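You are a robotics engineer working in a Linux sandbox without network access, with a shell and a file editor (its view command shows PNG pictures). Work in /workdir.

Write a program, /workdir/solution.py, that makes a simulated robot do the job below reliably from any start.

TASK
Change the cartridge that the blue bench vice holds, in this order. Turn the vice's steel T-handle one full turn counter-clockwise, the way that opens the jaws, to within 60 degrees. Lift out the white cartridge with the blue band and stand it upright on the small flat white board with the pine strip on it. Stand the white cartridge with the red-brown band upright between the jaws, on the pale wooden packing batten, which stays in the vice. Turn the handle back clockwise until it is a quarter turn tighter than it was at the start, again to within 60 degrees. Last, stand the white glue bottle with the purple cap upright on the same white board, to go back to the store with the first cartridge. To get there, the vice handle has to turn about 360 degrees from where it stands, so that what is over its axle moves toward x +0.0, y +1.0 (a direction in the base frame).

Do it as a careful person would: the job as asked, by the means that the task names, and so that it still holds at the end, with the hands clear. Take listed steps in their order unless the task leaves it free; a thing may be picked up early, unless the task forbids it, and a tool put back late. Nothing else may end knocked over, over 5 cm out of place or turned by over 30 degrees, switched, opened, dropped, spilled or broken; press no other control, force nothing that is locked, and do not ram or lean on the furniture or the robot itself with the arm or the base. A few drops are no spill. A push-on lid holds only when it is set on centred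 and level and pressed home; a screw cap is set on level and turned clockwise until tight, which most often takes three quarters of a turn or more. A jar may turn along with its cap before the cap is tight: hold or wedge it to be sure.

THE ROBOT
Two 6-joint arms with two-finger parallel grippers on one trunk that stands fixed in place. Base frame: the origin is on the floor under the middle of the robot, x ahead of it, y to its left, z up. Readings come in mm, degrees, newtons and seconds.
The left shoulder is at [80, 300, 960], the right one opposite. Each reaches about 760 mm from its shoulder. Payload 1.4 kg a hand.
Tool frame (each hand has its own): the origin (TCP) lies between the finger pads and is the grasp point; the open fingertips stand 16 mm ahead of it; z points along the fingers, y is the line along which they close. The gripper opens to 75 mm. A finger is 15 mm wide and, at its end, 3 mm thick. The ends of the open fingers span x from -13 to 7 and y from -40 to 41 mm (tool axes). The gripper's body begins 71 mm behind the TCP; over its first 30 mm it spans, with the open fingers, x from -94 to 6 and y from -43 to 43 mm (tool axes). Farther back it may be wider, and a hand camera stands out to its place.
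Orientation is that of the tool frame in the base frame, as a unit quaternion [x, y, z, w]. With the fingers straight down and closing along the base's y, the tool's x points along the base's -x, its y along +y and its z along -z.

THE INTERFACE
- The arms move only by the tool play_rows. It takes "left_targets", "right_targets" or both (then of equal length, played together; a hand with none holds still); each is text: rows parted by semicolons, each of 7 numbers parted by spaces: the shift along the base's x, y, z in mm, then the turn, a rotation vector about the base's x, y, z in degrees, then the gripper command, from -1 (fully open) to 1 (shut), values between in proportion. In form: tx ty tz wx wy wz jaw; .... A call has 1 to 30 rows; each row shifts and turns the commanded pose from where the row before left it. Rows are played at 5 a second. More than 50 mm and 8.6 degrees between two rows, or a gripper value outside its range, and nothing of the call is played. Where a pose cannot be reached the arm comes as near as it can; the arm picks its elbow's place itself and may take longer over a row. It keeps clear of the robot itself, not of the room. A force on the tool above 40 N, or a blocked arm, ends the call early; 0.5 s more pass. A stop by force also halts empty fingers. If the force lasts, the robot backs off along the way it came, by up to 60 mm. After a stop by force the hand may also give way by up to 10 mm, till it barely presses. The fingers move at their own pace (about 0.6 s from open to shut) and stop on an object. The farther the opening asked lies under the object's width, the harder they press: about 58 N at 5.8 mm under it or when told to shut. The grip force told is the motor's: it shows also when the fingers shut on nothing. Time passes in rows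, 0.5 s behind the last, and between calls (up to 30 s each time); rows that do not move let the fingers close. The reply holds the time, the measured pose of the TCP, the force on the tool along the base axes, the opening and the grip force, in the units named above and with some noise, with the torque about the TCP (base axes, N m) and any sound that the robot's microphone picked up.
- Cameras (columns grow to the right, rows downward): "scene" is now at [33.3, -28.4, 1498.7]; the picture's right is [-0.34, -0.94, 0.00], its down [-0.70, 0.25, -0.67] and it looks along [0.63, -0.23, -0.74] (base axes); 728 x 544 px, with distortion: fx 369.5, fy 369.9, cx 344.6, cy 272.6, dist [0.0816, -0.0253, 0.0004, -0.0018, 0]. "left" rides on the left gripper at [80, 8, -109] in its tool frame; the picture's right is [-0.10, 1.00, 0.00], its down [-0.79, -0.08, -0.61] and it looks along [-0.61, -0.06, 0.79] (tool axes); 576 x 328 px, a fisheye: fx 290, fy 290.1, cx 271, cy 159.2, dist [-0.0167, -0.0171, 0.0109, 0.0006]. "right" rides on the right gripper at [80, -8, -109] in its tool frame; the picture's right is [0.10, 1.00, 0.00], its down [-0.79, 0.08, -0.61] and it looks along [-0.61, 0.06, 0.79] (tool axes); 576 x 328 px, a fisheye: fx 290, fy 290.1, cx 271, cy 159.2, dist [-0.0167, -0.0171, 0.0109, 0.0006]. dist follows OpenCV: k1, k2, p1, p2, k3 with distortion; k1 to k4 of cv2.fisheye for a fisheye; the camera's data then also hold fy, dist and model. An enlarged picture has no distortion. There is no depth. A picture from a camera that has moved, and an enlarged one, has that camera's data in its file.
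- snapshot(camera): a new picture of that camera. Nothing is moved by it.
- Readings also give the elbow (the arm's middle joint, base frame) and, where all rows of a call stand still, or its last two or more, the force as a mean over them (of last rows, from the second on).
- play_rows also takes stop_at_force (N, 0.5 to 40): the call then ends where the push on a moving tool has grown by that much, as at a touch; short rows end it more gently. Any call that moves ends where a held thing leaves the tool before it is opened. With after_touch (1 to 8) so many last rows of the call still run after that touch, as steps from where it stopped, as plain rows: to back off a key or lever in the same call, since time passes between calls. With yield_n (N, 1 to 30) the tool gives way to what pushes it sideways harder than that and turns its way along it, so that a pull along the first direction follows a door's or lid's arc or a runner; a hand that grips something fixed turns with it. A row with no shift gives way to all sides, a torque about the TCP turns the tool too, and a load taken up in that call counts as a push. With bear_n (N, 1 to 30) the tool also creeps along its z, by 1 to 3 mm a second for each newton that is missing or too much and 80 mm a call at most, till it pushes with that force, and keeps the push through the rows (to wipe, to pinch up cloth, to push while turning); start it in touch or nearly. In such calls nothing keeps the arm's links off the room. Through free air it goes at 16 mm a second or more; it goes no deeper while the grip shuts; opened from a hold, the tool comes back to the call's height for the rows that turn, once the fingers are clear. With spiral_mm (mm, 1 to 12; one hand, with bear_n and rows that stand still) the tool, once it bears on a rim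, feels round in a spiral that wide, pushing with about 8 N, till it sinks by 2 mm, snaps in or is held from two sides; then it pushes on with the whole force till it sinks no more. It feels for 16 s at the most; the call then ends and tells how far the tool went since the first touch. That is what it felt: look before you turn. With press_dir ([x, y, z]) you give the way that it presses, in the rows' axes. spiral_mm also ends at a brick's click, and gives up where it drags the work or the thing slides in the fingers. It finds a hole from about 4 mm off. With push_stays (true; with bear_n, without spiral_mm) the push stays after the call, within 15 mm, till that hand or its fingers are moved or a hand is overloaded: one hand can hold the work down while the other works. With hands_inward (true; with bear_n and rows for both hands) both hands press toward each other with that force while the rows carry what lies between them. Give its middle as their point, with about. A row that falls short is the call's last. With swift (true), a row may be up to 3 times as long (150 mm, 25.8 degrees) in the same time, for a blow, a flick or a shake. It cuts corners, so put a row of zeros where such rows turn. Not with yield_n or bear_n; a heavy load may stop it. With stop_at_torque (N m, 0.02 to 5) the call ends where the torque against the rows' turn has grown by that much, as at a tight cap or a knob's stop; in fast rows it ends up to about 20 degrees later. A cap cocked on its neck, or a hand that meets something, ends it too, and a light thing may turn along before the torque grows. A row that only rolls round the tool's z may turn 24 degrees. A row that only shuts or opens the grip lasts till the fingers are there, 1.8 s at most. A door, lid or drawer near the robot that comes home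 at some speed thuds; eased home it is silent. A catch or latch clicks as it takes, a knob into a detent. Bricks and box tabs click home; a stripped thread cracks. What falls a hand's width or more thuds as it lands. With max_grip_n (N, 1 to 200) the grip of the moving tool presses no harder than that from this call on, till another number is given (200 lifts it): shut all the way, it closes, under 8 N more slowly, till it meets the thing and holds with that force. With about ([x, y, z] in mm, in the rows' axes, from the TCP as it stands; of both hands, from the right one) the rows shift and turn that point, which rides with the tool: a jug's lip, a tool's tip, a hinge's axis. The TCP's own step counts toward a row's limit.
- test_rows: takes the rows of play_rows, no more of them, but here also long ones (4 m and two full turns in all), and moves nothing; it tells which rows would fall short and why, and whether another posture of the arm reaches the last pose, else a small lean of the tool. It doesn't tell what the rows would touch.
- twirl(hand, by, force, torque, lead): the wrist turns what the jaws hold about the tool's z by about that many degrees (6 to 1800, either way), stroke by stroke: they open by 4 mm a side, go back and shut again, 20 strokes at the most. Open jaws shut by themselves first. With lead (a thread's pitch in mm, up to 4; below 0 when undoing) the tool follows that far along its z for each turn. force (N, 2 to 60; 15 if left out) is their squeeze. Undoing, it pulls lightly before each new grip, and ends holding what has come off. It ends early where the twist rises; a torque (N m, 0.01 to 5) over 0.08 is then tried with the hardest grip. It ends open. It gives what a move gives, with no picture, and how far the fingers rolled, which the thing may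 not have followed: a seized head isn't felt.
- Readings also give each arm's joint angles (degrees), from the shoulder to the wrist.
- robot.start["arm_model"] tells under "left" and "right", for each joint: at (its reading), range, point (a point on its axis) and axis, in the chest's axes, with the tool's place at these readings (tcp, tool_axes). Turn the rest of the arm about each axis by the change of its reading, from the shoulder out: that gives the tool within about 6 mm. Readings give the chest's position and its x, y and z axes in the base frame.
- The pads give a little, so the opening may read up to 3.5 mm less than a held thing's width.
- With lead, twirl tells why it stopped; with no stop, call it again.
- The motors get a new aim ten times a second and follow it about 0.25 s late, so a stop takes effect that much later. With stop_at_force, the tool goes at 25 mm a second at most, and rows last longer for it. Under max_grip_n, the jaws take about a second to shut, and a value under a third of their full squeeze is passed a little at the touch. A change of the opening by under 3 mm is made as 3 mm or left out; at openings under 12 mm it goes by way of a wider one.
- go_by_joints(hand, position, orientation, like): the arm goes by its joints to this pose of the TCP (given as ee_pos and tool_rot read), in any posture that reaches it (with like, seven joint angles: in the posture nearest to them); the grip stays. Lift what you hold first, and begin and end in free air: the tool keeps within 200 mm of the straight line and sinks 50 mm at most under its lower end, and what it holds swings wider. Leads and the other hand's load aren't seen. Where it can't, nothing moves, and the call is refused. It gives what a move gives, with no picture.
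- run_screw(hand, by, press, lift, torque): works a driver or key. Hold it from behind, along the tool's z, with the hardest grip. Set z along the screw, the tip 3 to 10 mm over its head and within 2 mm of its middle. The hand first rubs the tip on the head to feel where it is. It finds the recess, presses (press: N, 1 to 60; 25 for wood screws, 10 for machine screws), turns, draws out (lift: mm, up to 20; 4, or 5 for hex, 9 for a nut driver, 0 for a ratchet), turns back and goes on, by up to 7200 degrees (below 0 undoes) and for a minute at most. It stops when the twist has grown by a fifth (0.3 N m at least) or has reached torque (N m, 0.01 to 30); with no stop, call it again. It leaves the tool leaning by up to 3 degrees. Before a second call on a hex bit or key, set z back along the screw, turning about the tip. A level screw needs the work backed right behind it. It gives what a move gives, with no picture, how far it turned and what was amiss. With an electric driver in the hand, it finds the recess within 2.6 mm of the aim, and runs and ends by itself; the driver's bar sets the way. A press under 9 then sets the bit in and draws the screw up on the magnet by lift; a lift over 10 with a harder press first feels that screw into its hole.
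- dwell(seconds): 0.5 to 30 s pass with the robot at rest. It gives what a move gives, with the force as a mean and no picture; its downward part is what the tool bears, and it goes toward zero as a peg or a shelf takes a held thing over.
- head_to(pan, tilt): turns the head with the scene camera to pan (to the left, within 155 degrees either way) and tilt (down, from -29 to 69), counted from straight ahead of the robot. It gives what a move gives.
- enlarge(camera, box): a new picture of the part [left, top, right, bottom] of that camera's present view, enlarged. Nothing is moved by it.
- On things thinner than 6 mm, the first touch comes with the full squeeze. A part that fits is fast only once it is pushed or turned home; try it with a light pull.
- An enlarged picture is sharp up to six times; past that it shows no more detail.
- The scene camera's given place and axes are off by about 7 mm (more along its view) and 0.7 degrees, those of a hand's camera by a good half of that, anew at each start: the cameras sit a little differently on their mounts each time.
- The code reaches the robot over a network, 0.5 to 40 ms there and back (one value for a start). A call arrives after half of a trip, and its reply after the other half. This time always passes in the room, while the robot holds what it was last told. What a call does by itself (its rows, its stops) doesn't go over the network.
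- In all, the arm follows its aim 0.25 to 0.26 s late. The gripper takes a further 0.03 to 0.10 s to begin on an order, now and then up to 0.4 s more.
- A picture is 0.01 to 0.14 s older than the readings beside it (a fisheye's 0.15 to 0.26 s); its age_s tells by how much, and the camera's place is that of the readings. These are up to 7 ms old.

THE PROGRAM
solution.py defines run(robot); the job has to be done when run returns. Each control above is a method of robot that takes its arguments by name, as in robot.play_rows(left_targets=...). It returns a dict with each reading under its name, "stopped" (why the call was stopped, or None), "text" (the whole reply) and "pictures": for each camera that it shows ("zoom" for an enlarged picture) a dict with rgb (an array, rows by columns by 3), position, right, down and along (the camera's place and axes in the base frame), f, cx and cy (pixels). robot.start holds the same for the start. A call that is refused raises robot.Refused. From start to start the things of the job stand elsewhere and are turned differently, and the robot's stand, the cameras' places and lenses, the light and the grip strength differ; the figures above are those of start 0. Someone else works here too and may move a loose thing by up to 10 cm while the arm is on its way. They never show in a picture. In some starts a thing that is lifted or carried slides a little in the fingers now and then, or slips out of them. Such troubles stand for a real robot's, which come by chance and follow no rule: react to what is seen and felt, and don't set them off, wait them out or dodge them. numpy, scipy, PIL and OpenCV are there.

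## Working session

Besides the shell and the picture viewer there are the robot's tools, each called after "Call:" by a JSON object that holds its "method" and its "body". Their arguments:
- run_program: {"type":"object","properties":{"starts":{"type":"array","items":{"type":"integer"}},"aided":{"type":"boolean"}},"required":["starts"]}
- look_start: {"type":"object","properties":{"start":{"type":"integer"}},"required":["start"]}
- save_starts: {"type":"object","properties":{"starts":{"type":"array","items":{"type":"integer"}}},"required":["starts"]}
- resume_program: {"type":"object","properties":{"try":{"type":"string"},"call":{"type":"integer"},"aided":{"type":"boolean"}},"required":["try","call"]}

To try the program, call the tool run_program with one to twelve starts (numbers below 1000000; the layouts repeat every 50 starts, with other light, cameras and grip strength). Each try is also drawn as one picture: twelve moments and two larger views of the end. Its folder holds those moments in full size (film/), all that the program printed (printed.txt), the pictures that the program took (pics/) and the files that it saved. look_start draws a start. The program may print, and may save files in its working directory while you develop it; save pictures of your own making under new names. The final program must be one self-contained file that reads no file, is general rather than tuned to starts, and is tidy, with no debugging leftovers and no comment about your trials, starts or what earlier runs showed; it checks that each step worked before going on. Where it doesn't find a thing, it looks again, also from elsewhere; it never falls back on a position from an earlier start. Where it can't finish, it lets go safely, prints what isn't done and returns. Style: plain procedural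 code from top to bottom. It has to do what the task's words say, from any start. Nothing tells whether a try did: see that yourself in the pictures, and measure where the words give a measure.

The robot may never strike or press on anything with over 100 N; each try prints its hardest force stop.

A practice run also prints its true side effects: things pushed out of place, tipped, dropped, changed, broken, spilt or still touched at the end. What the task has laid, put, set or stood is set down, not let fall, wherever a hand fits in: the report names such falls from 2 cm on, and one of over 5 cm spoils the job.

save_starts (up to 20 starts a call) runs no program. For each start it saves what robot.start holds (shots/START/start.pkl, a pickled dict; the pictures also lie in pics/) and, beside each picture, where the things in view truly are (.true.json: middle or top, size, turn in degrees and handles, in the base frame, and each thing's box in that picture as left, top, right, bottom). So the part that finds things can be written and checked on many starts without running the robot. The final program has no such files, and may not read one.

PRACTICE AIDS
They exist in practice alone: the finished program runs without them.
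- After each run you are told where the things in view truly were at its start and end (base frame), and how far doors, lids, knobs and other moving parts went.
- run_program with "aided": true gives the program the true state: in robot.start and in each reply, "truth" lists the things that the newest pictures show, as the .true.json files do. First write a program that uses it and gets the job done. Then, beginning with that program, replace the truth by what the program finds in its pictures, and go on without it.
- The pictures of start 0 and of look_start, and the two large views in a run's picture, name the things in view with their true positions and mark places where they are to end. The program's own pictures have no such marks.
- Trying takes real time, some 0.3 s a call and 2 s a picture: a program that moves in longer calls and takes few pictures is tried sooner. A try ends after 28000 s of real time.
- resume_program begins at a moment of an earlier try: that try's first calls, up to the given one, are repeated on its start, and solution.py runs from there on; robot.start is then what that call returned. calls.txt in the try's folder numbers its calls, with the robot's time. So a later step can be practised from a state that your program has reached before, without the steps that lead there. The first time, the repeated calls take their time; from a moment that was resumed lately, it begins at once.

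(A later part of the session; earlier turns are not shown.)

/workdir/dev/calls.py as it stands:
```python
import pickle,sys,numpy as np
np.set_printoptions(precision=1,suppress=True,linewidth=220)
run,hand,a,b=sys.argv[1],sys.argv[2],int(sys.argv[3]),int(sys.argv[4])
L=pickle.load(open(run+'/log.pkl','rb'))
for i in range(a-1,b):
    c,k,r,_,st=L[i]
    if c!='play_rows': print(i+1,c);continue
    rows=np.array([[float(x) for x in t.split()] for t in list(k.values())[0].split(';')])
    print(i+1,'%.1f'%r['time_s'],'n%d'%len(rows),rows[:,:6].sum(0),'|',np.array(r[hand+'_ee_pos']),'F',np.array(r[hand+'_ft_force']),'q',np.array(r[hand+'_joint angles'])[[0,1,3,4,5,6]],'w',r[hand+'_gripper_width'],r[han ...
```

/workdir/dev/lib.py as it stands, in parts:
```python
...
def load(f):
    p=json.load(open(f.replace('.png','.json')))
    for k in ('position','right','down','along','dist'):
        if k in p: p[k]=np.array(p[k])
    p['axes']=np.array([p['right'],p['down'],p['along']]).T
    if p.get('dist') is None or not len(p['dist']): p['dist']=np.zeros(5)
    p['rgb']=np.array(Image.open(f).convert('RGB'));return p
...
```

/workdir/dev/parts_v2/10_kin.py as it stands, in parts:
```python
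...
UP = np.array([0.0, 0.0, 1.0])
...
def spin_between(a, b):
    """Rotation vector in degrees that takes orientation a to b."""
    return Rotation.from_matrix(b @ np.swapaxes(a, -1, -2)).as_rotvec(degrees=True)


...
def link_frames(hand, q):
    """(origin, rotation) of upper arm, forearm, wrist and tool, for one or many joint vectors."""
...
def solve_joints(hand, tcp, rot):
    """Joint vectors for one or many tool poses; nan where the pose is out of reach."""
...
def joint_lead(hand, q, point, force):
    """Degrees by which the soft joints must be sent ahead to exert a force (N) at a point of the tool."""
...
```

Call:
{"method": "run_program", "body": {"starts": [40,41,46,65,73,18]}}

```text
start 40: the program ran to its end; ended at 700 s after 327 calls; force stops 0; side effects: adhesive tipped; adhesive on the floor; adhesive was dropped, not set down; picture: runs/049_start40/film.png
truly, at the start (base frame, mm): vice handle middle [538.0, -183.0, 777.0], turned to 720.0 degrees (shut 0.0, open 4900.0); silicone cartridge middle [637.0, -55.0, 940.0], turned 45.0 degrees; cleated board middle [725.0, 151.0, 868.0], turned 135.0 degrees; adhesive cartridge middle [440.0, 259.0, 977.0], turned 42.0 degrees; pale batten middle [652.0, -70.0, 808.0], turned 45.0 degrees; glue bottle middle [575.0, 293.0, 947.0], turned 30.0 degrees; vice jaw middle [623.0, -98.0, 813.0], slid to 6.0 (shut -2.0, open 55.0); pine cleat middle [725.0, 151.0, 886.0], turned 135.0 degrees
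truly, at the end (base frame, mm): vice handle middle [536.0, -186.0, 777.0], turned to 364.2 degrees (shut 0.0, open 4900.0); silicone cartridge middle [681.0, 108.0, 994.0], turned 81.0 degrees; cleated board middle [725.0, 151.0, 868.0], turned 135.0 degrees; adhesive cartridge middle [345.0, -32.0, 39.0], turned 75.0 degrees; pale batten middle [652.0, -73.0, 808.0], turned 45.0 degrees; glue bottle middle [575.0, 293.0, 947.0], turned 30.0 degrees
truly, parts that move: vice handle turns from 0 (shut) to 4900 (open) degrees: 720 at the start, 364.2 to 720 on the way, 364.2 at the end; vice jaw slides from -2 (shut) to 55 (open) mm: 6 at the start, 2 to 6 on the way, 2 at the end; left cleat screw slides from -1 (shut) to 27 (open) mm: 26 at the start, 26 to 26 on the way, 26 at the end; right cleat screw slides from -1 (shut) to 27 (open) mm: 26 at the start, 26 to 26 on the way, 26 at the end; front right carcass screw slides from -1 (shut) to 23 (open) mm: 0 at the start, 0 to 0 on the way, 0 at the end; back right carcass screw slides from -1 (shut) to 23 (open) mm: 0 at the start, 0 to 0 on the way, 0 at the end
Stopped, as the red-band cartridge isn't seen standing anywhere. Not done: standing the red-band cartridge between the jaws, closing the vice a quarter turn tighter than it was, standing the glue bottle on the board, making sure that all still stands in its place.

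start 41: the program ran to its end; ended at 838 s after 416 calls; force stops 0; side effects: adhesive tipped; adhesive on the floor; adhesive was dropped, not set down; picture: runs/049_start41/film.png
truly, at the start (base frame, mm): vice handle middle [574.0, -148.0, 777.0], turned to 720.0 degrees (shut 0.0, open 4900.0); silicone cartridge middle [672.0, -20.0, 940.0], turned 45.0 degrees; cleated board middle [737.0, 211.0, 868.0], turned 135.0 degrees; adhesive cartridge middle [493.0, 278.0, 977.0], turned -11.0 degrees; pale batten middle [687.0, -35.0, 808.0], turned 45.0 degrees; glue bottle middle [578.0, 337.0, 947.0], turned 50.0 degrees; vice jaw middle [659.0, -62.0, 813.0], slid to 6.0 (shut -2.0, open 55.0); pine cleat middle [737.0, 211.0, 886.0], turned 135.0 degrees
truly, at the end (base frame, mm): vice handle middle [571.0, -150.0, 777.0], turned to 362.6 degrees (shut 0.0, open 4900.0); silicone cartridge middle [682.0, 171.0, 994.0], turned 98.0 degrees; cleated board middle [737.0, 211.0, 868.0], turned 135.0 degrees; adhesive cartridge middle [714.0, 44.0, 24.0], turned -105.0 degrees; pale batten middle [707.0, -56.0, 808.0], turned 44.0 degrees; glue bottle middle [578.0, 337.0, 947.0], turned 50.0 degrees
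truly, parts that move: vice handle turns from 0 (shut) to 4900 (open) degrees: 720 at the start, 362.6 to 720 on the way, 362.6 at the end; vice jaw slides from -2 (shut) to 55 (open) mm: 6 at the start, 2 to 6 on the way, 2 at the end; left cleat screw slides from -1 (shut) to 27 (open) mm: 26 at the start, 26 to 26 on the way, 26 at the end; right cleat screw slides from -1 (shut) to 27 (open) mm: 26 at the start, 26 to 26 on the way, 26 at the end; back right carcass screw slides from -1 (shut) to 23 (open) mm: 0 at the start, 0 to 0 on the way, 0 at the end; front right carcass screw slides from -1 (shut) to 23 (open) mm: 0 at the start, 0 to 0 on the way, 0 at the end
Stopped, as the red-band cartridge isn't seen standing anywhere. Not done: standing the red-band cartridge between the jaws, closing the vice a quarter turn tighter than it was, standing the glue bottle on the board, making sure that all still stands in its place.

start 46: the program ran to its end; ended at 480 s after 273 calls; force stops 0; side effects: none; picture: runs/049_start46/film.png
truly, at the start (base frame, mm): vice handle middle [351.0, -210.0, 777.0], turned to 720.0 degrees (shut 0.0, open 4900.0); silicone cartridge middle [512.0, -190.0, 940.0], turned 0.0 degrees; cleated board middle [720.0, -106.0, 868.0], turned 90.0 degrees; adhesive cartridge middle [612.0, 202.0, 977.0], turned 87.0 degrees; pale batten middle [511.0, -210.0, 808.0], turned 0.0 degrees; glue bottle middle [588.0, 123.0, 947.0], turned -71.0 degrees; vice jaw middle [472.0, -210.0, 813.0], slid to 6.0 (shut -2.0, open 55.0); pine cleat middle [720.0, -106.0, 886.0], turned 90.0 degrees; worktop end piece middle [770.0, -356.0, 914.0], turned 0.0 degrees
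truly, at the end (base frame, mm): vice handle middle [352.0, -210.0, 777.0], turned to 807.1 degrees (shut 0.0, open 4900.0); silicone cartridge middle [648.0, -158.0, 994.0], turned -2.0 degrees; cleated board middle [720.0, -106.0, 868.0], turned 90.0 degrees; adhesive cartridge middle [512.0, -193.0, 940.0], turned 120.0 degrees; pale batten middle [512.0, -210.0, 808.0], turned 0.0 degrees; glue bottle middle [651.0, -1.0, 965.0], turned -35.0 degrees
truly, parts that move: vice handle turns from 0 (shut) to 4900 (open) degrees: 720 at the start, 366.9 to 807.1 on the way, 807.1 at the end; vice jaw slides from -2 (shut) to 55 (open) mm: 6 at the start, 2.1 to 7 on the way, 7 at the end; left cleat screw slides from -1 (shut) to 27 (open) mm: 26 at the start, 26 to 26 on the way, 26 at the end; right cleat screw slides from -1 (shut) to 27 (open) mm: 26 at the start, 26 to 26 on the way, 26 at the end; front right carcass screw slides from -1 (shut) to 23 (open) mm: 0 at the start, 0 to 0 on the way, 0 at the end; back right carcass screw slides from -1 (shut) to 23 (open) mm: 0 at the start, 0 to 0 on the way, 0 at the end

start 65: the program ran to its end; ended at 600 s after 331 calls; force stops 0; side effects: none; picture: runs/049_start65/film.png
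truly, at the start (base frame, mm): vice handle middle [574.0, -218.0, 777.0], turned to 720.0 degrees (shut 0.0, open 4900.0); silicone cartridge middle [672.0, -91.0, 940.0], turned 45.0 degrees; cleated board middle [764.0, 57.0, 868.0], turned 135.0 degrees; adhesive cartridge middle [464.0, 256.0, 977.0], turned 124.0 degrees; pale batten middle [687.0, -105.0, 808.0], turned 45.0 degrees; glue bottle middle [592.0, 244.0, 947.0], turned 46.0 degrees; vice jaw middle [659.0, -133.0, 813.0], slid to 6.0 (shut -2.0, open 55.0); front right carcass screw middle [791.0, 409.0, 1023.0], slid to 0.0 (shut -1.0, open 23.0)
truly, at the end (base frame, mm): vice handle middle [574.0, -218.0, 777.0], turned to 804.9 degrees (shut 0.0, open 4900.0); silicone cartridge middle [698.0, 33.0, 994.0], turned 50.0 degrees; cleated board middle [764.0, 57.0, 868.0], turned 135.0 degrees; adhesive cartridge middle [679.0, -97.0, 940.0], turned 105.0 degrees; pale batten middle [687.0, -105.0, 808.0], turned 45.0 degrees; glue bottle middle [628.0, 93.0, 964.0], turned -22.0 degrees
truly, parts that move: vice handle turns from 0 (shut) to 4900 (open) degrees: 720 at the start, 359.2 to 804.9 on the way, 804.9 at the end; vice jaw slides from -2 (shut) to 55 (open) mm: 6 at the start, 2 to 6.9 on the way, 6.9 at the end; front right carcass screw slides from -1 (shut) to 23 (open) mm: 0 at the start, 0 to 0 on the way, 0 at the end; right cleat screw slides from -1 (shut) to 27 (open) mm: 26 at the start, 26 to 26 on the way, 26 at the end; left cleat screw slides from -1 (shut) to 27 (open) mm: 26 at the start, 26 to 26 on the way, 26 at the end; back right carcass screw slides from -1 (shut) to 23 (open) mm: 0 at the start, 0 to 0 on the way, 0 at the end

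start 73: the program ran to its end; ended at 779 s after 384 calls; force stops 0; side effects: none; picture: runs/049_start73/film.png
truly, at the start (base frame, mm): vice handle middle [574.0, -218.0, 777.0], turned to 720.0 degrees (shut 0.0, open 4900.0); silicone cartridge middle [672.0, -91.0, 940.0], turned 45.0 degrees; cleated board middle [761.0, 54.0, 868.0], turned 135.0 degrees; adhesive cartridge middle [452.0, 243.0, 977.0], turned -63.0 degrees; pale batten middle [687.0, -105.0, 808.0], turned 45.0 degrees; glue bottle middle [517.0, 183.0, 947.0], turned 19.0 degrees; vice jaw middle [659.0, -133.0, 813.0], slid to 6.0 (shut -2.0, open 55.0); front right carcass screw middle [791.0, 409.0, 1023.0], slid to 0.0 (shut -1.0, open 23.0); pine cleat middle [761.0, 54.0, 886.0], turned 135.0 degrees; back right carcass screw middle [918.0, 282.0, 1023.0], slid to 0.0 (shut -1.0, open 23.0)
truly, at the end (base frame, mm): vice handle middle [574.0, -218.0, 777.0], turned to 803.9 degrees (shut 0.0, open 4900.0); silicone cartridge middle [693.0, 24.0, 994.0], turned 31.0 degrees; cleated board middle [761.0, 54.0, 868.0], turned 135.0 degrees; adhesive cartridge middle [671.0, -88.0, 940.0], turned -75.0 degrees; pale batten middle [688.0, -104.0, 808.0], turned 45.0 degrees; glue bottle middle [627.0, 94.0, 964.0], turned -33.0 degrees
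truly, parts that move: vice handle turns from 0 (shut) to 4900 (open) degrees: 720 at the start, 364.8 to 803.9 on the way, 803.9 at the end; vice jaw slides from -2 (shut) to 55 (open) mm: 6 at the start, 2.1 to 6.9 on the way, 6.9 at the end; front right carcass screw slides from -1 (shut) to 23 (open) mm: 0 at the start, 0 to 0 on the way, 0 at the end; back right carcass screw slides from -1 (shut) to 23 (open) mm: 0 at the start, 0 to 0 on the way, 0 at the end; right cleat screw slides from -1 (shut) to 27 (open) mm: 26 at the start, 26 to 26 on the way, 26 at the end; left cleat screw slides from -1 (shut) to 27 (open) mm: 26 at the start, 26 to 26 on the way, 26 at the end
The blue-band cartridge has slipped out of the fingers.

start 18: the program ran to its end; ended at 487 s after 291 calls; force stops 0; side effects: none; picture: runs/049_start18/film.png
truly, at the start (base frame, mm): vice handle middle [301.0, -460.0, 777.0], turned to 720.0 degrees (shut 0.0, open 4900.0); silicone cartridge middle [462.0, -440.0, 940.0], turned 0.0 degrees; cleated board middle [670.0, -325.0, 868.0], turned 90.0 degrees; adhesive cartridge middle [565.0, -37.0, 977.0], turned -4.0 degrees; pale batten middle [461.0, -460.0, 808.0], turned 0.0 degrees; glue bottle middle [703.0, -107.0, 947.0], turned -133.0 degrees; vice jaw middle [422.0, -460.0, 813.0], slid to 6.0 (shut -2.0, open 55.0); pine cleat middle [670.0, -325.0, 886.0], turned 90.0 degrees; worktop end piece middle [720.0, -575.0, 914.0], turned 0.0 degrees
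truly, at the end (base frame, mm): vice handle middle [302.0, -460.0, 777.0], turned to 804.8 degrees (shut 0.0, open 4900.0); silicone cartridge middle [606.0, -324.0, 994.0], turned 22.0 degrees; cleated board middle [670.0, -325.0, 868.0], turned 90.0 degrees; adhesive cartridge middle [462.0, -446.0, 940.0], turned -60.0 degrees; pale batten middle [462.0, -460.0, 808.0], turned 0.0 degrees; glue bottle middle [590.0, -194.0, 964.0], turned -162.0 degrees
truly, parts that move: vice handle turns from 0 (shut) to 4900 (open) degrees: 720 at the start, 358.4 to 804.8 on the way, 804.8 at the end; vice jaw slides from -2 (shut) to 55 (open) mm: 6 at the start, 2 to 6.9 on the way, 6.9 at the end; left cleat screw slides from -1 (shut) to 27 (open) mm: 26 at the start, 26 to 26 on the way, 26 at the end; back right carcass screw slides from -1 (shut) to 23 (open) mm: 0 at the start, 0 to 0 on the way, 0 at the end; front right carcass screw slides from -1 (shut) to 23 (open) mm: 0 at the start, 0 to 0 on the way, 0 at the end; right cleat screw slides from -1 (shut) to 27 (open) mm: 26 at the start, 26 to 26 on the way, 26 at the end
```

```bash
cd /workdir; awk '$1>=145' runs/049_start40/notes.txt | cut -c1-210 | head -90
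```

```text
       [-0. ,  1. , -0. ],
       [-1. , -0. , -0.1]])) [670.1  96.9 925.8]
145 STOP stopped in row 11 (right hand): the arm was blocked; the commanded pose is now the measured one
146 STOP stopped in row 8 (right hand): the arm was blocked; the commanded pose is now the measured one
148 STOP stopped in row 14 (right hand): the arm was blocked; the commanded pose is now the measured one
149 STOP stopped in row 8 (right hand): the arm was blocked; the commanded pose is now the measured one
151 STOP stopped in row 14 (right hand): the arm was blocked; the commanded pose is now the measured one
152 STOP stopped in row 8 (right hand): the arm was blocked; the commanded pose is now the measured one
152    lifted [-13.  -20.3 -35. ]
154 STOP stopped in row 14 (right hand): the arm was blocked; the commanded pose is now the measured one
155 STOP stopped in row 8 (right hand): the arm was blocked; the commanded pose is now the measured one
157 STOP stopped in row 14 (right hand): the arm was blocked; the commanded pose is now the measured one
158 STOP stopped in row 8 (right hand): the arm was blocked; the commanded pose is now the measured one
159    lifted [ -9.9 -17.4 -33.9]
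160 STOP stopped in row 8 (right hand): the arm was blocked; the commanded pose is now the measured one
161 STOP stopped in row 8 (right hand): the arm was blocked; the commanded pose is now the measured one
163 STOP stopped in row 14 (right hand): the arm was blocked; the commanded pose is now the measured one
164 STOP stopped in row 8 (right hand): the arm was blocked; the commanded pose is now the measured one
166 STOP stopped in row 14 (right hand): the arm was blocked; the commanded pose is now the measured one
167    lifted [-10.3 -19.8 -30.1]
168 STOP stopped in row 8 (right hand): the arm was blocked; the commanded pose is now the measured one
169 STOP stopped in row 8 (right hand): the arm was blocked; the commanded pose is now the measured one
170 STOP stopped in row 14 (right hand): the arm was blocked; the commanded pose is now the measured one
172 STOP stopped in row 14 (right hand): the arm was blocked; the commanded pose is now the measured one
173 STOP stopped in row 8 (right hand): the arm was blocked; the commanded pose is now the measured one
175 STOP stopped in row 14 (right hand): the arm was blocked; the commanded pose is now the measured one
176 STOP stopped in row 8 (right hand): the arm was blocked; the commanded pose is now the measured one
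176    lifted [-12.9 -20.2 -37.8]
177 STOP stopped in row 8 (right hand): the arm was blocked; the commanded pose is now the measured one
178 STOP stopped in row 8 (right hand): the arm was blocked; the commanded pose is now the measured one
180 STOP stopped in row 14 (right hand): the arm was blocked; the commanded pose is now the measured one
181 STOP stopped in row 8 (right hand): the arm was blocked; the commanded pose is now the measured one
183 STOP stopped in row 14 (right hand): the arm was blocked; the commanded pose is now the measured one
184    lifted [ -9.4 -18.9 -28.5]
185 STOP stopped in row 8 (right hand): the arm was blocked; the commanded pose is now the measured one
187 STOP stopped in row 13 (right hand): the arm was blocked; the commanded pose is now the measured one
189 STOP stopped in row 13 (right hand): the arm was blocked; the commanded pose is now the measured one
190 STOP stopped in row 8 (right hand): the arm was blocked; the commanded pose is now the measured one
191 STOP stopped in row 14 (right hand): the arm was blocked; the commanded pose is now the measured one
192 STOP stopped in row 8 (right hand): the arm was blocked; the commanded pose is now the measured one
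193    lifted [ -8.2 -13.6 -37.9]
194    lower 31.12 2.30 1.60
195    lower 30.48 1.60 -0.80
201 board [732.  150.2  45. ] [731.7 150.3  44.8] 0.68
203 stands blue [687.9 106.2 877. ] [-0.9 -0.2  0.4] 0.61 True
205 stands red [431.1 240.9 860. ] [ 0.4 -3.4  7.3] 0.65 True
207 stands bottle [581.8 294.8 860. ] [-0.  -0.  30.7] 0.62 True
207 red {'merit': np.float64(50.47256211752518), 'hand': 'right', 'pitch': 16.0, 'yaw': np.float64(55.34821686151446), 'slope': 16, 'spot': (0, 12)}
211 hand right red [-11.5   7.7  32.4   4.6  -3.1   3.1   7.4] 0.59 True
214 hand right red [-15.5   8.8  34.5   5.2  -3.2   3.3  -0.1] 0.49 True
218   gripped 45.80 [57.4 38.1 71.1 -9.6 -2.   0.7] 55.35 30.74
219    lifted [ 1.  -1.4 -2.9]
219  carry red [648.  -65.9 823. ] 22.99 10 1
220 STOP stopped in row 24 (right hand): the arm was blocked; the commanded pose is now the measured one
222 STOP stopped in row 7 (right hand): the arm was blocked; the commanded pose is now the measured one
224 STOP stopped in row 13 (right hand): the arm was blocked; the commanded pose is now the measured one
226 STOP stopped in row 13 (right hand): the arm was blocked; the commanded pose is now the measured one
227 STOP stopped in row 7 (right hand): the arm was blocked; the commanded pose is now the measured one
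228 STOP stopped in row 15 (right hand): the arm was blocked; the commanded pose is now the measured one
229 STOP stopped in row 7 (right hand): the arm was blocked; the commanded pose is now the measured one
230 STOP stopped in row 15 (right hand): the arm was blocked; the commanded pose is now the measured one
231    lifted [-17.4 -11.5 -47. ]
232 STOP stopped in row 9 (right hand): the arm was blocked; the commanded pose is now the measured one
233 STOP stopped in row 7 (right hand): the arm was blocked; the commanded pose is now the measured one
234 STOP stopped in row 15 (right hand): the arm was blocked; the commanded pose is now the measured one
236 STOP stopped in row 15 (right hand): the arm was blocked; the commanded pose is now the measured one
238 STOP stopped in row 14 (right hand): the arm was blocked; the commanded pose is now the measured one
240 STOP stopped in row 13 (right hand): the arm was blocked; the commanded pose is now the measured one
241 STOP stopped in row 7 (right hand): the arm was blocked; the commanded pose is now the measured one
241    lifted [-22.4 -15.8 -50.4]
242 STOP stopped in row 9 (right hand): the arm was blocked; the commanded pose is now the measured one
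244 STOP stopped in row 14 (right hand): the arm was blocked; the commanded pose is now the measured one
246 STOP stopped in row 14 (right hand): the arm was blocked; the commanded pose is now the measured one
248 STOP stopped in row 14 (right hand): the arm was blocked; the commanded pose is now the measured one
250 STOP stopped in row 14 (right hand): the arm was blocked; the commanded pose is now the measured one
251    lifted [ -2.1  -1.4 -22.4]
252 STOP stopped in row 7 (right hand): the arm was blocked; the commanded pose is now the measured one
254 STOP stopped in row 13 (right hand): the arm was blocked; the commanded pose is now the measured one
256 STOP stopped in row 14 (right hand): the arm was blocked; the commanded pose is now the measured one
258 STOP stopped in row 14 (right hand): the arm was blocked; the commanded pose is now the measured one
260 STOP stopped in row 14 (right hand): the arm was blocked; the commanded pose is now the measured one
261    lifted [  1.    0.3 -18.1]
262 STOP stopped in row 6 (right hand): the arm was blocked; the commanded pose is now the measured one
264 STOP stopped in row 13 (right hand): the arm was blocked; the commanded pose is now the measured one
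265 STOP stopped in row 7 (right hand): the arm was blocked; the commanded pose is now the measured one
266 STOP stopped in row 15 (right hand): the arm was blocked; the commanded pose is now the measured one
268 STOP stopped in row 14 (right hand): the arm was blocked; the commanded pose is now the measured one
270 STOP stopped in row 14 (right hand): the arm was blocked; the commanded pose is now the measured one
271    lifted [ -0.7  -0.5 -17.8]
272    lower 26.22 11.30 1.60
```

```bash
cd /workdir && python3 dev/calls.py runs/049_start40 right 138 160 | cut -c1-175; python3 dev/calls.py runs/049_start40 right 217 236 | cut -c1-175; echo; awk '$1>=100' runs/049_start41/notes.txt | cut -c1-150 | grep -v "^ " | sed 's/stopped in//; s/the arm was.*//' | head -70
```

```text
138 snapshot
139 235.7 n4 [-2.9 27.6  9.5  4.  -2.2  0.2] | [ 398.3  227.3 1062.1] F [-3.1 -4.1 -0.7] q [ 57.7  28.8  91.  -26.   91.5   0.3] w 75.0 0.0  []
140 236.8 n3 [ 2.1  0.3  4.8  0.4 -0.3 -0.5] | [ 400.6  227.7 1067.9] F [-3.  -4.6 -0.7] q [ 57.7  28.9  90.2 -26.   92.    0.3] w 75.0 0.1  []
141 snapshot
142 238.7 n5 [32.6 47.5 -7.2  1.5 -0.1 -0.1] | [ 432.6  274.6 1066.4] F [-4.1 -5.6 -1.5] q [ 57.4  42.   71.5 -22.6  91.8   0.8] w 75.0 0.1  []
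143 239.8 n3 [ 0.5  0.5 -4.6 -0.5  0.4 -0. ] | [ 433.1  275.8 1061. ] F [-4.  -6.3 -0.6] q [ 57.4  42.6  70.8 -21.8  91.8   1.2] w 75.0 0.1  []
144 241.3 n3 [0. 0. 0. 0. 0. 0.] | [ 433.4  276.1 1061.9] F [-3.1 -4.9 -0.3] q [ 57.4  42.7  70.6 -21.6  91.7   1.1] w 45.6 54.5  []
145 244.8 n11 [-0.6 -1.5 90.6  7.1 -4.5  0. ] | [ 432.4  274.3 1062. ] F [-1.1 -0.6 -0.8] q [ 57.4  42.8  65.9 -12.2  91.7   1.1] w 45.6 53.7 stopped in row 11 (right hand): t
146 247.4 n8 [ 1.2  1.8 53.7  6.9 -4.4 -0. ] | [ 432.9  274.3 1061.6] F [-0.3  0.  -0.9] q [ 57.3  43.   65.3 -11.5  91.7   1.1] w 45.5 53.6 stopped in row 8 (right hand): the
147 250.7 n14 [-1.  -1.  29.7  3.2 -2.1 -0. ] | [ 433.6  274.9 1063.1] F [-2.6 -3.4 -5.9] q [ 57.4  42.9  66.  -13.2  91.9   1. ] w 45.5 53.6  []
148 254.6 n14 [-1.3 -1.2 28.1  2.5 -1.6  0.1] | [ 432.4  273.5 1060.4] F [-0.5  0.3 -0.6] q [57.4 43.  64.6 -9.9 91.8  1.2] w 45.5 53.5 stopped in row 14 (right hand): the arm
149 257.2 n8 [ 1.4  2.2 53.2  6.8 -4.4 -0. ] | [ 432.5  273.5 1059.9] F [-0.4 -0.7  0.2] q [57.4 43.1 64.3 -9.4 91.9  1.1] w 45.5 53.8 stopped in row 8 (right hand): the arm w
150 260.5 n14 [-0.8 -0.7 31.4  3.9 -2.6  0.1] | [ 432.8  274.1 1062.1] F [-0.8 -2.5 -6.2] q [ 57.4  42.7  66.1 -12.7  92.    0.9] w 45.5 53.9  []
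151 264.3 n14 [-0.8 -0.8 29.1  3.  -1.8  0.2] | [ 431.4  271.6 1059.7] F [-0.3 -1.1 -1.1] q [57.3 42.5 65.3 -9.7 91.7  1. ] w 45.5 53.9 stopped in row 14 (right hand): the arm
152 266.9 n8 [ 1.5  2.4 52.9  6.8 -4.4 -0. ] | [ 431.1  271.7 1059.4] F [ 0.6 -1.1 -0.9] q [57.3 42.5 65.2 -9.5 91.6  1. ] w 45.5 53.6 stopped in row 8 (right hand): the arm w
153 269.2 n8 [ 0.1  0.5 40.3  5.9 -3.8 -0.1] | [ 432.5  272.2 1062. ] F [ 2.8  5.8 -1.7] q [ 57.3  42.4  66.2 -11.9  91.8   0.9] w 45.4 53.5  []
154 273.0 n14 [-0.7  0.6 29.4  3.3 -1.9  0.1] | [ 431.4  272.7 1059.9] F [-0.3 -1.4 -1.3] q [ 57.4  42.3  66.9 -12.6  91.7   1. ] w 45.5 53.6 stopped in row 14 (right hand): t
155 275.6 n8 [ 1.3  1.9 53.5  6.9 -4.4 -0. ] | [ 431.4  272.6 1059.7] F [-0.1 -1.1 -0.3] q [ 57.4  42.3  66.9 -12.6  91.7   1. ] w 45.4 53.7 stopped in row 8 (right hand): the
156 278.9 n14 [ 0.2  0.2 31.3  3.2 -2.   0. ] | [ 431.7  272.  1061.3] F [-1.5 -1.7 -4.6] q [ 57.4  42.2  67.  -12.8  91.7   0.9] w 45.4 53.4  []
157 282.8 n14 [ 0.   0.8 29.9  3.1 -1.8 -0. ] | [ 430.3  270.2 1059.2] F [-0.2 -0.3 -1. ] q [57.4 42.3 65.2 -8.6 91.7  1. ] w 45.5 53.8 stopped in row 14 (right hand): the arm
158 285.4 n8 [ 1.7  2.6 52.4  6.8 -4.3 -0. ] | [ 430.   270.4 1059. ] F [-0.2 -0.4  0. ] q [57.4 42.3 65.1 -8.5 91.7  1. ] w 45.4 52.9 stopped in row 8 (right hand): the arm w
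159 288.7 n14 [ 1.   1.6 32.7  4.7 -2.9 -0. ] | [ 431.4  271.9 1061.2] F [-1.1 -2.  -5. ] q [ 57.4  42.2  66.5 -11.8  91.7   0.8] w 45.4 53.5  []
160 291.5 n8 [ 0.1  0.8 37.9  4.9 -2.8 -0. ] | [ 430.7  271.6 1058.9] F [ 0.  -0.5  0.3] q [ 57.4  42.3  66.2 -10.7  91.7   1.2] w 45.4 53.2 stopped in row 8 (right hand): the
217 436.7 n3 [-0.9 -0.8 -2.4 -0.1  0.3  0.2] | [ 422.2  255.4 1058.4] F [-1.8 -3.6 -1.3] q [57.3 38.1 71.3 -9.5 92.   0.7] w 75.0 0.0  []
218 438.2 n3 [0. 0. 0. 0. 0. 0.] | [ 421.6  256.3 1059.2] F [-4.  -5.5 -0.4] q [57.4 38.1 71.1 -9.6 92.   0.7] w 45.8 53.6  []
219 441.1 n11 [ 2.   1.1 87.3  6.9 -4.4 -0. ] | [ 423.2  255.3 1091.2] F [-4.4 -5.8 -6.4] q [57.3 37.9 64.2 -2.2 92.1  0.5] w 45.8 53.6  []
220 446.9 n24 [ 138.  -228.5   -0.1    0.9    1.4  -32.4] | [ 552.2   26.9 1048.9] F [ 0.4  0.6 -1.6] q [ 37.1  24.3  88.2  -4.8 103.1   3. ] w 45.7 54.1 stopped in row 24 (ri
221 448.9 n7 [ 6.4  4.  43.2  4.3 -5.9 -0.2] | [ 559.    31.  1067.7] F [-3.  -2.5 -5.2] q [ 37.1  24.2  87.6  -8.4 103.4   2.9] w 45.7 53.9  []
222 451.4 n7 [-10.1  -7.   32.5   2.1  -3.    0. ] | [ 549.5   25.  1066.4] F [ 0.7  1.  -2.1] q [ 37.   22.4  88.3  -4.9 103.1   3. ] w 45.7 53.7 stopped in row 7 (right hand
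223 453.3 n7 [ 5.4  3.3 44.   4.4 -6.  -0.2] | [ 555.9   28.8 1088. ] F [-3.1 -1.4 -6.7] q [ 37.   22.3  87.3  -8.1 103.2   2.8] w 45.7 53.8  []
224 456.9 n13 [-4.6 -3.2  9.2  0.6 -1.  -0.1] | [ 549.1   25.2 1060.7] F [ 0.5  0.  -0.8] q [ 37.1  22.6  89.   -5.4 103.    3. ] w 45.7 53.7 stopped in row 13 (right hand): t
225 458.9 n7 [ 5.7  3.5 43.8  4.4 -5.9 -0.2] | [ 555.1   30.5 1081.5] F [-5.8 -4.3 -8.2] q [ 37.2  22.6  88.3  -9.3 103.1   2.8] w 45.7 54.5  []
226 462.6 n13 [-4.2 -4.7 14.4  0.8 -1.  -0.3] | [ 549.    25.3 1055.9] F [ 0.8  0.8 -1.3] q [ 37.   22.9  89.3  -5.4 102.9   3.1] w 45.7 53.7 stopped in row 13 (right hand): t
227 465.0 n7 [ 6.   3.7 43.5  4.4 -5.9 -0.2] | [ 549.    25.6 1047. ] F [ 0.7  0.4 -1.4] q [ 37.   23.6  89.3  -5.  102.8   3.1] w 45.7 54.2 stopped in row 7 (right hand): the
228 469.0 n15 [-1.3 -2.  44.6  3.3 -4.9 -0.3] | [ 544.2   22.7 1033.7] F [ 0.6  0.8 -1.8] q [ 37.1  23.6  90.5  -4.  102.8   3.2] w 45.7 53.5 stopped in row 15 (right hand): t
229 471.4 n7 [ 7.4  4.7 41.4  4.2 -5.7 -0.2] | [ 544.1   21.9 1025.9] F [ 0.6  0.9 -1.9] q [ 37.1  24.3  90.1  -2.8 103.    3.2] w 45.7 53.4 stopped in row 7 (right hand): the
230 475.5 n15 [ 1.7  0.4 63.2  5.1 -7.1 -0.2] | [ 542.3   22.  1030.7] F [-0.3  0.2 -0.6] q [ 37.1  23.6  90.3  -2.7 102.7   3.1] w 45.7 53.3 stopped in row 15 (right hand): t
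231 477.2 n6 [ 7.7  4.8 40.7  4.1 -5.6 -0.2] | [ 550.    25.8 1049.5] F [ 4.1  3.6 -3.5] q [ 37.   23.5  89.6  -6.  102.8   2.8] w 45.7 53.9  []
232 480.1 n9 [-2.6 -2.7 53.1  4.6 -6.2 -0.4] | [ 546.2   23.2 1057.5] F [-0.4 -0.3 -2.4] q [ 37.1  22.1  90.   -5.4 103.2   2.9] w 45.7 53.2 stopped in row 9 (right hand): the
233 482.5 n7 [ 5.9  3.7 43.3  4.3 -5.9 -0.2] | [ 546.4   23.4 1047.5] F [ 0.3  0.7 -1.3] q [ 37.1  23.   90.   -4.9 103.1   2.8] w 45.7 53.4 stopped in row 7 (right hand): the
234 486.6 n15 [ 0.8 -0.3 44.4  3.7 -4.9 -0.2] | [ 543.2   22.2 1033.6] F [ 0.5  0.3 -1.4] q [ 37.2  23.4  90.8  -4.  103.    2.9] w 45.7 53.3 stopped in row 15 (right hand): t
235 488.3 n6 [ 7.4  4.6 41.2  4.1 -5.7 -0.2] | [ 549.    26.5 1048.8] F [-2.9 -3.5 -6.7] q [ 37.2  23.3  90.5  -7.2 103.1   2.8] w 45.7 53.5  []
236 492.3 n15 [-1.1 -2.6 42.7  3.  -4.  -0.3] | [ 548.3   24.9 1055.6] F [ 0.2  0.3 -1.4] q [ 37.1  23.1  88.6  -4.3 103.2   2.9] w 45.7 53.3 stopped in row 15 (right hand): t

100 jaw 360.74 359.10 0.61
100 handle 360.74 [  1.3   1.1   1.6 355.7] 0.65
102 board [723.1 221.   45. ] [722.9 221.   45. ] 0.66
104 stands blue [667.   -7.3 823. ] [0.3 0.2 5.9] 0.56 True
106 stands red [484.5 282.8 860. ] [-0.1  0.2 -8.3] 0.53 True
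108 stands bottle [562.  341.4 860. ] [ 6.1  0.5 53.1] 0.45 False
114 stands bottle [581.8 341.2 860. ] [-13.7   1.3  51.4] 0.45 False
122 stands bottle [583.  342.5 860. ] [-14.7   0.   52.8] 0.46 False
127 hand left board [32.8  4.7 -0.7 -1.6 -4.3 -2.8  1.3] 0.45 False
130 stands bottle [561.8 340.9 860. ] [ 6.6  1.2 52.3] 0.46 False
130 stands bottle [561.8 340.9 860. ] [ 0.6  1.8 75.5] 0.47 True
130 blue {'merit': np.float64(45.134334422640755), 'hand': 'left', 'pitch': 8.0, 'yaw': np.float64(-26.82876657383134), 'slope': 8, 'spot': (-1, 0)}
134 hand left blue [  1.2 -17.4  24.5  -2.   -3.9  -3.2  -4.2] 0.57 True
136 hand left blue [ -1.3 -18.2  25.4  -2.2  -4.4  -3.1  -1.2] 0.55 True
139   gripped 44.90 [-28.8  49.   69.6 -25.8   1.8  -0.1] -26.83 75.53
140 STOP  row 14 (left hand): 
142 STOP  row 13 (left hand): 
143 STOP  row 8 (left hand): 
144 STOP  row 14 (left hand): 
147 STOP  row 13 (left hand): 
148 STOP  row 8 (left hand): 
148    lifted [-11.5   5.7 -24.6]
151 STOP  row 13 (left hand): 
152    lifted [ 2.4 -0.2  4.1]
152  carry blue [679.  177.2 877. ] 24.64 3 1
154    off [ 0.4 -1.4 -0.9]
155 slide blue [-3.3 -0.   0.5  0.8  1. ] 0.46
155 hover blue left (array([165.5,  -0. ,  -7.1]), array([[-0.,  0.,  1.],
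157 held left blue [ -1.3 -18.2  25.4] [ -1.3 -18.2  25.4   0.    0. ] 0.00
159 board [722.9 221.   45. ] [722.9 221.   44.3] 0.69
161    off [-0.   0.4  0.4]
162    off [ 1.9 -0.9 -0.2]
163    lower 25.07 7.80 1.60
164    lower 23.91 1.30 -0.80
164    stands off [-3.1  1.3 -4.9]
170 board [722.9 221.   45. ] [722.9 221.1  44.9] 0.66
172 stands blue [675.9 178.5 877. ] [ -3.3   1.8 -12.3] 0.53 True
174 stands red [484.4 283.  860. ] [ -0.7   0.7 -19.4] 0.55 True
176 stands bottle [562.4 342.8 860. ] [ 6.  -0.7 53.4] 0.45 False
182 stands bottle [581.7 341.9 860. ] [-13.5   0.4  52.7] 0.45 False
190 stands bottle [583.  342.3 860. ] [-14.9  -0.1  52.8] 0.45 False
195 hand left board [17.5 -1.2  1.6 -0.6 -5.1 -2.4  2. ] 0.34 False
198 stands bottle [621.  324.7 877. ] [-31.   21.4  50.8] 0.07 False
198 stands bottle [621.  324.7 877. ] [ 9.2  2.4 36.4] 0.56 True
200 board [722.9 221.1  44.9] [722.9 220.9  44.9] 0.65
202 stands blue [672.6 180.3 877. ] [  0.2   0.1 -11. ] 0.52 True
204 stands red [483.6 283.7 860. ] [ 0.  -0.8  5.9] 0.51 True
206 stands bottle [630.2 327.2 877. ] [-51.   12.   59.1] 0.18 False
212 stands bottle [583.1 342.3 860. ] [-14.9   0.2  53.4] 0.46 False
220 stands bottle [581.3 342.1 860. ] [-13.4  -0.1  52.9] 0.45 False
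225 hand left board [30.9  3.1  7.6 -1.6 -3.7 -2.7  0.2] 0.35 False
228 stands bottle [555.4 341.  860. ] [13.   0.8 53.3] 0.45 False
228 stands bottle [555.4 341.  860. ] [ 3.6  2.3 46.6] 0.48 True
228 red {'merit': np.float64(45.285255009215334), 'hand': 'left', 'pitch': 8.0, 'yaw': np.float64(35.19782808380482), 'slope': 8, 'spot': (0, 12)}
230 hand left red [ 4.7 -4.9 13.8 -2.2 -3.7 -0.8 -0.9] 0.47 True
232 hand left red [ 3.9 -1.8 16.3 -2.3 -3.4 -0.6  1.2] 0.46 True
235   gripped 45.00 [-18.3  -0.2 129.  -28.2  52.4 -12.4] 35.20 46.59
237    lifted [ 1.6 -0.7  6. ]
237  carry red [670.2 -13.7 823. ] -27.19 6 1
239    off [-0.5  1.   0.1]
240 slide red [-2.4  0.5  0.2  0.7 -0.3] 0.45
240 hover red left (array([164.6,  11.8,   4.8]), array([[-0.1,  0. ,  1. ],
242 held left red [ 3.9 -1.8 16.3] [16.6 -9.6 20.2 -0.6  0.3] 0.55
243    off [0.2 0.4 1.8]
244 STOP  row 20 (left hand): 
247 STOP  row 13 (left hand): 
250 STOP  row 13 (left hand): 
251    off [ -9.2   5.2 -15.1]
252 STOP  row 21 (left hand): 
254 STOP  row 13 (left hand): 
```

```bash
cd /workdir && python3 - <<'E'
import pickle
L=pickle.load(open('runs/049_start41/log.pkl','rb'))
st=L[138][4]; print(st['vice'],st['offset'],L[138][2]['left_ee_pos'],L[138][0],L[138][1]); print(L[139][4]['push'])
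E
cat parts/10_kin.py > solution.py; cat >> solution.py <<'E'
np.set_printoptions(precision=1,suppress=True,linewidth=200)
H='left'
def run(robot):
    S={'r':robot.start}
    P=lambda:np.array(S['r'][H+'_ee_pos']); Q=lambda:Rotation.from_quat(S['r'][H+'_tool_rot']).as_matrix()
    p0,r0=P(),Q(); point=np.array([56.,0,-12])
    def go(tag,d,w):
        q=solve_joints(H,p0+d,r0); t,r=link_frames(H,q+joint_lead(H,q,point,w*UP))[3]; t0=S['r']['time_s']
        try: S['r']=robot.go_by_joints(hand=H,position=t.tolist(),orientation=Rotation.from_matrix(r).as_quat().tolist(),like=S['r'][H+'_joint angles'])
        except robot.Refused as e:
            print(tag,'refused',e); return
        print(tag,np.array(d),'off',P()-p0-d,spin_between(r0,Q()),'F',np.array(S['r'][H+'_ft_force']),'t%.1f'%(S['r']['time_s']-t0),S['r']['stopped'],S['r'][H+'_gripper_width'],[x['centre']+[x.get('tilt')] for x in S['r'].get('truth',[]) if 'silic' in x['name']])
    u=np.array([-.707,.707,0])
    go('lead',0*UP,2); go('lead',0*UP,4); go('up',17*UP,4)
    for k in (25,50,75,100): go('slide',17*UP+k*u,4)
    go('up',50*UP+100*u,4);go('up',77*UP+100*u,4)
    for z in (72,67,62): go('dn',z*UP+100*u,4)
    go('dn',17*UP+100*u,4);go('slide',17*UP,4);go('dn',4*UP,4);go('lower',4*UP,1.6);go('lower',4*UP,-.8)
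    print(S['r']['text'])
E
```

```text
(array([679.3905596, -21.4791619,   0.       ]), array([[ 0.71093136, -0.70326141,  0.        ],
       [ 0.70326141,  0.71093136,  0.        ],
       [ 0.        ,  0.        ,  1.        ]])) {'left': array([ -1.34125021, -18.20432638,  25.4382445 ]), 'right': array([0., 0., 0.])} [676.8, -32.8, 1013.0] play_rows {'left_targets': '0.000 0.000 0.000 0.000 0.000 0.000 1.000; 0.000 0.000 0.000 0.000 0.000 0.000 1.000; 0.000 0.000 0.000 0.000 0.000 0.000 1.000'}
{'left': (array([ 5.51229935e+01, -6.81768880e-03, -1.03651724e+01]), array([0., 0., 4.])), 'right': (array([-7.,  0., -4.]), array([0., 0., 0.]))}
```

Call:
{"method": "resume_program", "body": {"try": "049_start41", "call": 139}}

```text
start 41: the program ran to its end; ended at 236 s after 17 calls; force stops 0; side effects: silicone is still touched; picture: runs/050_start41/film.png
truly, at the start (base frame, mm): vice handle middle [574.0, -148.0, 777.0], turned to 720.0 degrees (shut 0.0, open 4900.0); silicone cartridge middle [672.0, -20.0, 940.0], turned 45.0 degrees; cleated board middle [737.0, 211.0, 868.0], turned 135.0 degrees; adhesive cartridge middle [493.0, 278.0, 977.0], turned -11.0 degrees; pale batten middle [687.0, -35.0, 808.0], turned 45.0 degrees; glue bottle middle [578.0, 337.0, 947.0], turned 50.0 degrees; vice jaw middle [659.0, -62.0, 813.0], slid to 6.0 (shut -2.0, open 55.0); pine cleat middle [737.0, 211.0, 886.0], turned 135.0 degrees
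truly, at the end (base frame, mm): vice handle middle [571.0, -150.0, 777.0], turned to 362.6 degrees (shut 0.0, open 4900.0); silicone cartridge middle [670.0, -17.0, 941.0], turned 45.0 degrees; cleated board middle [737.0, 211.0, 868.0], turned 135.0 degrees; adhesive cartridge middle [493.0, 278.0, 977.0], turned -11.0 degrees; pale batten middle [687.0, -35.0, 808.0], turned 45.0 degrees; glue bottle middle [578.0, 337.0, 947.0], turned 50.0 degrees; vice jaw middle [656.0, -65.0, 813.0], slid to 2.0 (shut -2.0, open 55.0); pine cleat middle [737.0, 211.0, 886.0], turned 135.0 degrees; worktop end piece middle [949.0, 69.0, 914.0], turned 45.0 degrees
truly, parts that move: vice handle turns from 0 (shut) to 4900 (open) degrees: 720 at the start, 362.6 to 720 on the way, 362.6 at the end; vice jaw slides from -2 (shut) to 55 (open) mm: 6 at the start, 2 to 6 on the way, 2 at the end; back right carcass screw slides from -1 (shut) to 23 (open) mm: 0 at the start, 0 to 0 on the way, 0 at the end
lead [0. 0. 0.] off [0.3 0.5 2.2] [-0.1 -0.3 -0. ] F [ 3.7 -1.7 -1.3] t0.7 None 44.9 []
lead [0. 0. 0.] off [0.4 0.7 3.6] [-0.2 -0.5  0.1] F [-1.2  1.2 -3.3] t0.8 None 44.9 []
up [ 0.  0. 17.] off [ 1.4  0.6 -6.7] [ 0.1 -0.1  0.1] F [-5.4  3.1 -7.8] t0.7 None 44.9 []
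slide [-17.7  17.7  17. ] off [ 2.3 -3.2  1. ] [-0.1 -0.6  0.2] F [11.5 -7.1 -3.2] t0.9 None 44.9 []
slide [-35.4  35.4  17. ] off [ 2.7 -2.  -1.1] [-0.1 -0.4  0. ] F [10.6 -6.8 -5.1] t0.8 None 44.9 []
slide [-53.  53.  17.] off [ 2.5 -2.5  0.7] [-0.1 -0.6  0. ] F [ 8.1 -4.4 -6. ] t0.9 None 44.9 []
slide [-70.7  70.7  17. ] off [ 2.9 -2.5  0.6] [-0.1 -0.4  0. ] F [ 6.7 -4.8 -3.2] t0.8 None 44.9 []
up [-70.7  70.7  50. ] off [ 1.  -1.6 -4.4] [-0.1 -0.4  0. ] F [-0.6  0.7 -8.3] t0.8 None 44.9 []
up [-70.7  70.7  77. ] off [ 2.4 -1.8 -3. ] [-0.3 -0.7 -0.1] F [-1.2  0.5 -7.1] t0.8 None 44.9 []
dn [-70.7  70.7  72. ] off [ 2.4 -1.9  1.9] [-0.2 -0.7  0. ] F [ 3.9 -1.4 -3.1] t0.7 None 44.9 []
dn [-70.7  70.7  67. ] off [ 2.5 -1.9  7.3] [-0.4 -1.1  0.2] F [ 4.5 -1.3 -1.3] t0.8 None 44.9 []
dn [-70.7  70.7  62. ] off [ 1.6 -1.3  8.1] [-0.4 -1.1  0.2] F [ 3.1 -2.4 -1.7] t0.7 None 44.9 []
dn [-70.7  70.7  17. ] off [ 0.2 -1.4 17. ] [-0.8 -1.9  0. ] F [-0.5  0.8  0.6] t0.8 None 44.9 []
slide [ 0.  0. 17.] off [-0.9  1.2 20.7] [-1.5 -2.2 -0.3] F [-12.4   7.6  -4. ] t1.2 None 44.9 []
dn [0. 0. 4.] off [ 0.6  0.5 19.9] [-1.2 -1.5 -0.3] F [-5.9  3.4 -1.3] t0.7 None 44.9 []
lower [0. 0. 4.] off [-0.5  1.5 -2.4] [0.3 0.8 0.1] F [ 1.2 -0.9 -0.2] t0.8 None 44.9 []
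lower [0. 0. 4.] off [-0.9  1.  -3.7] [ 0.3  1.1 -0.1] F [ 5.9 -2.4  2.6] t0.7 None 44.9 []
time_s: 235.8
left_ee_pos: [676.0, -31.8, 1013.6]
left_tool_rot: [0.17, 0.711, -0.161, 0.663]
left_ft_force: [5.9, -2.4, 2.6]
left_ft_torque: [0.07, 0.24, -0.02]
left_gripper_width: 44.9
left_grasp_force: 59.6
left_joint angles: [28.7, 48.6, 0.0, 69.0, -23.8, 91.6, 0.3]
left_elbow: [251.0, 194.8, 1133.9]
right_ee_pos: [-73.5, -716.8, 1235.2]
right_tool_rot: [0.7, 0.505, -0.402, 0.305]
right_ft_force: [0.0, -0.9, 1.6]
right_ft_torque: [-0.02, -0.03, -0.05]
right_gripper_width: 49.8
right_grasp_force: 0.0
right_joint angles: [-108.2, 9.8, 0.0, 51.2, 58.4, 88.9, 0.7]
right_elbow: [39.9, -361.9, 1219.9]
chest position: [-0.0, -0.0, 960.0]
chest axes: [[1.0, 0.0, 0.0], [0.0, 1.0, 0.0], [0.0, 0.0, 1.0]]
head pan, tilt: [32.7, 39.7]
```

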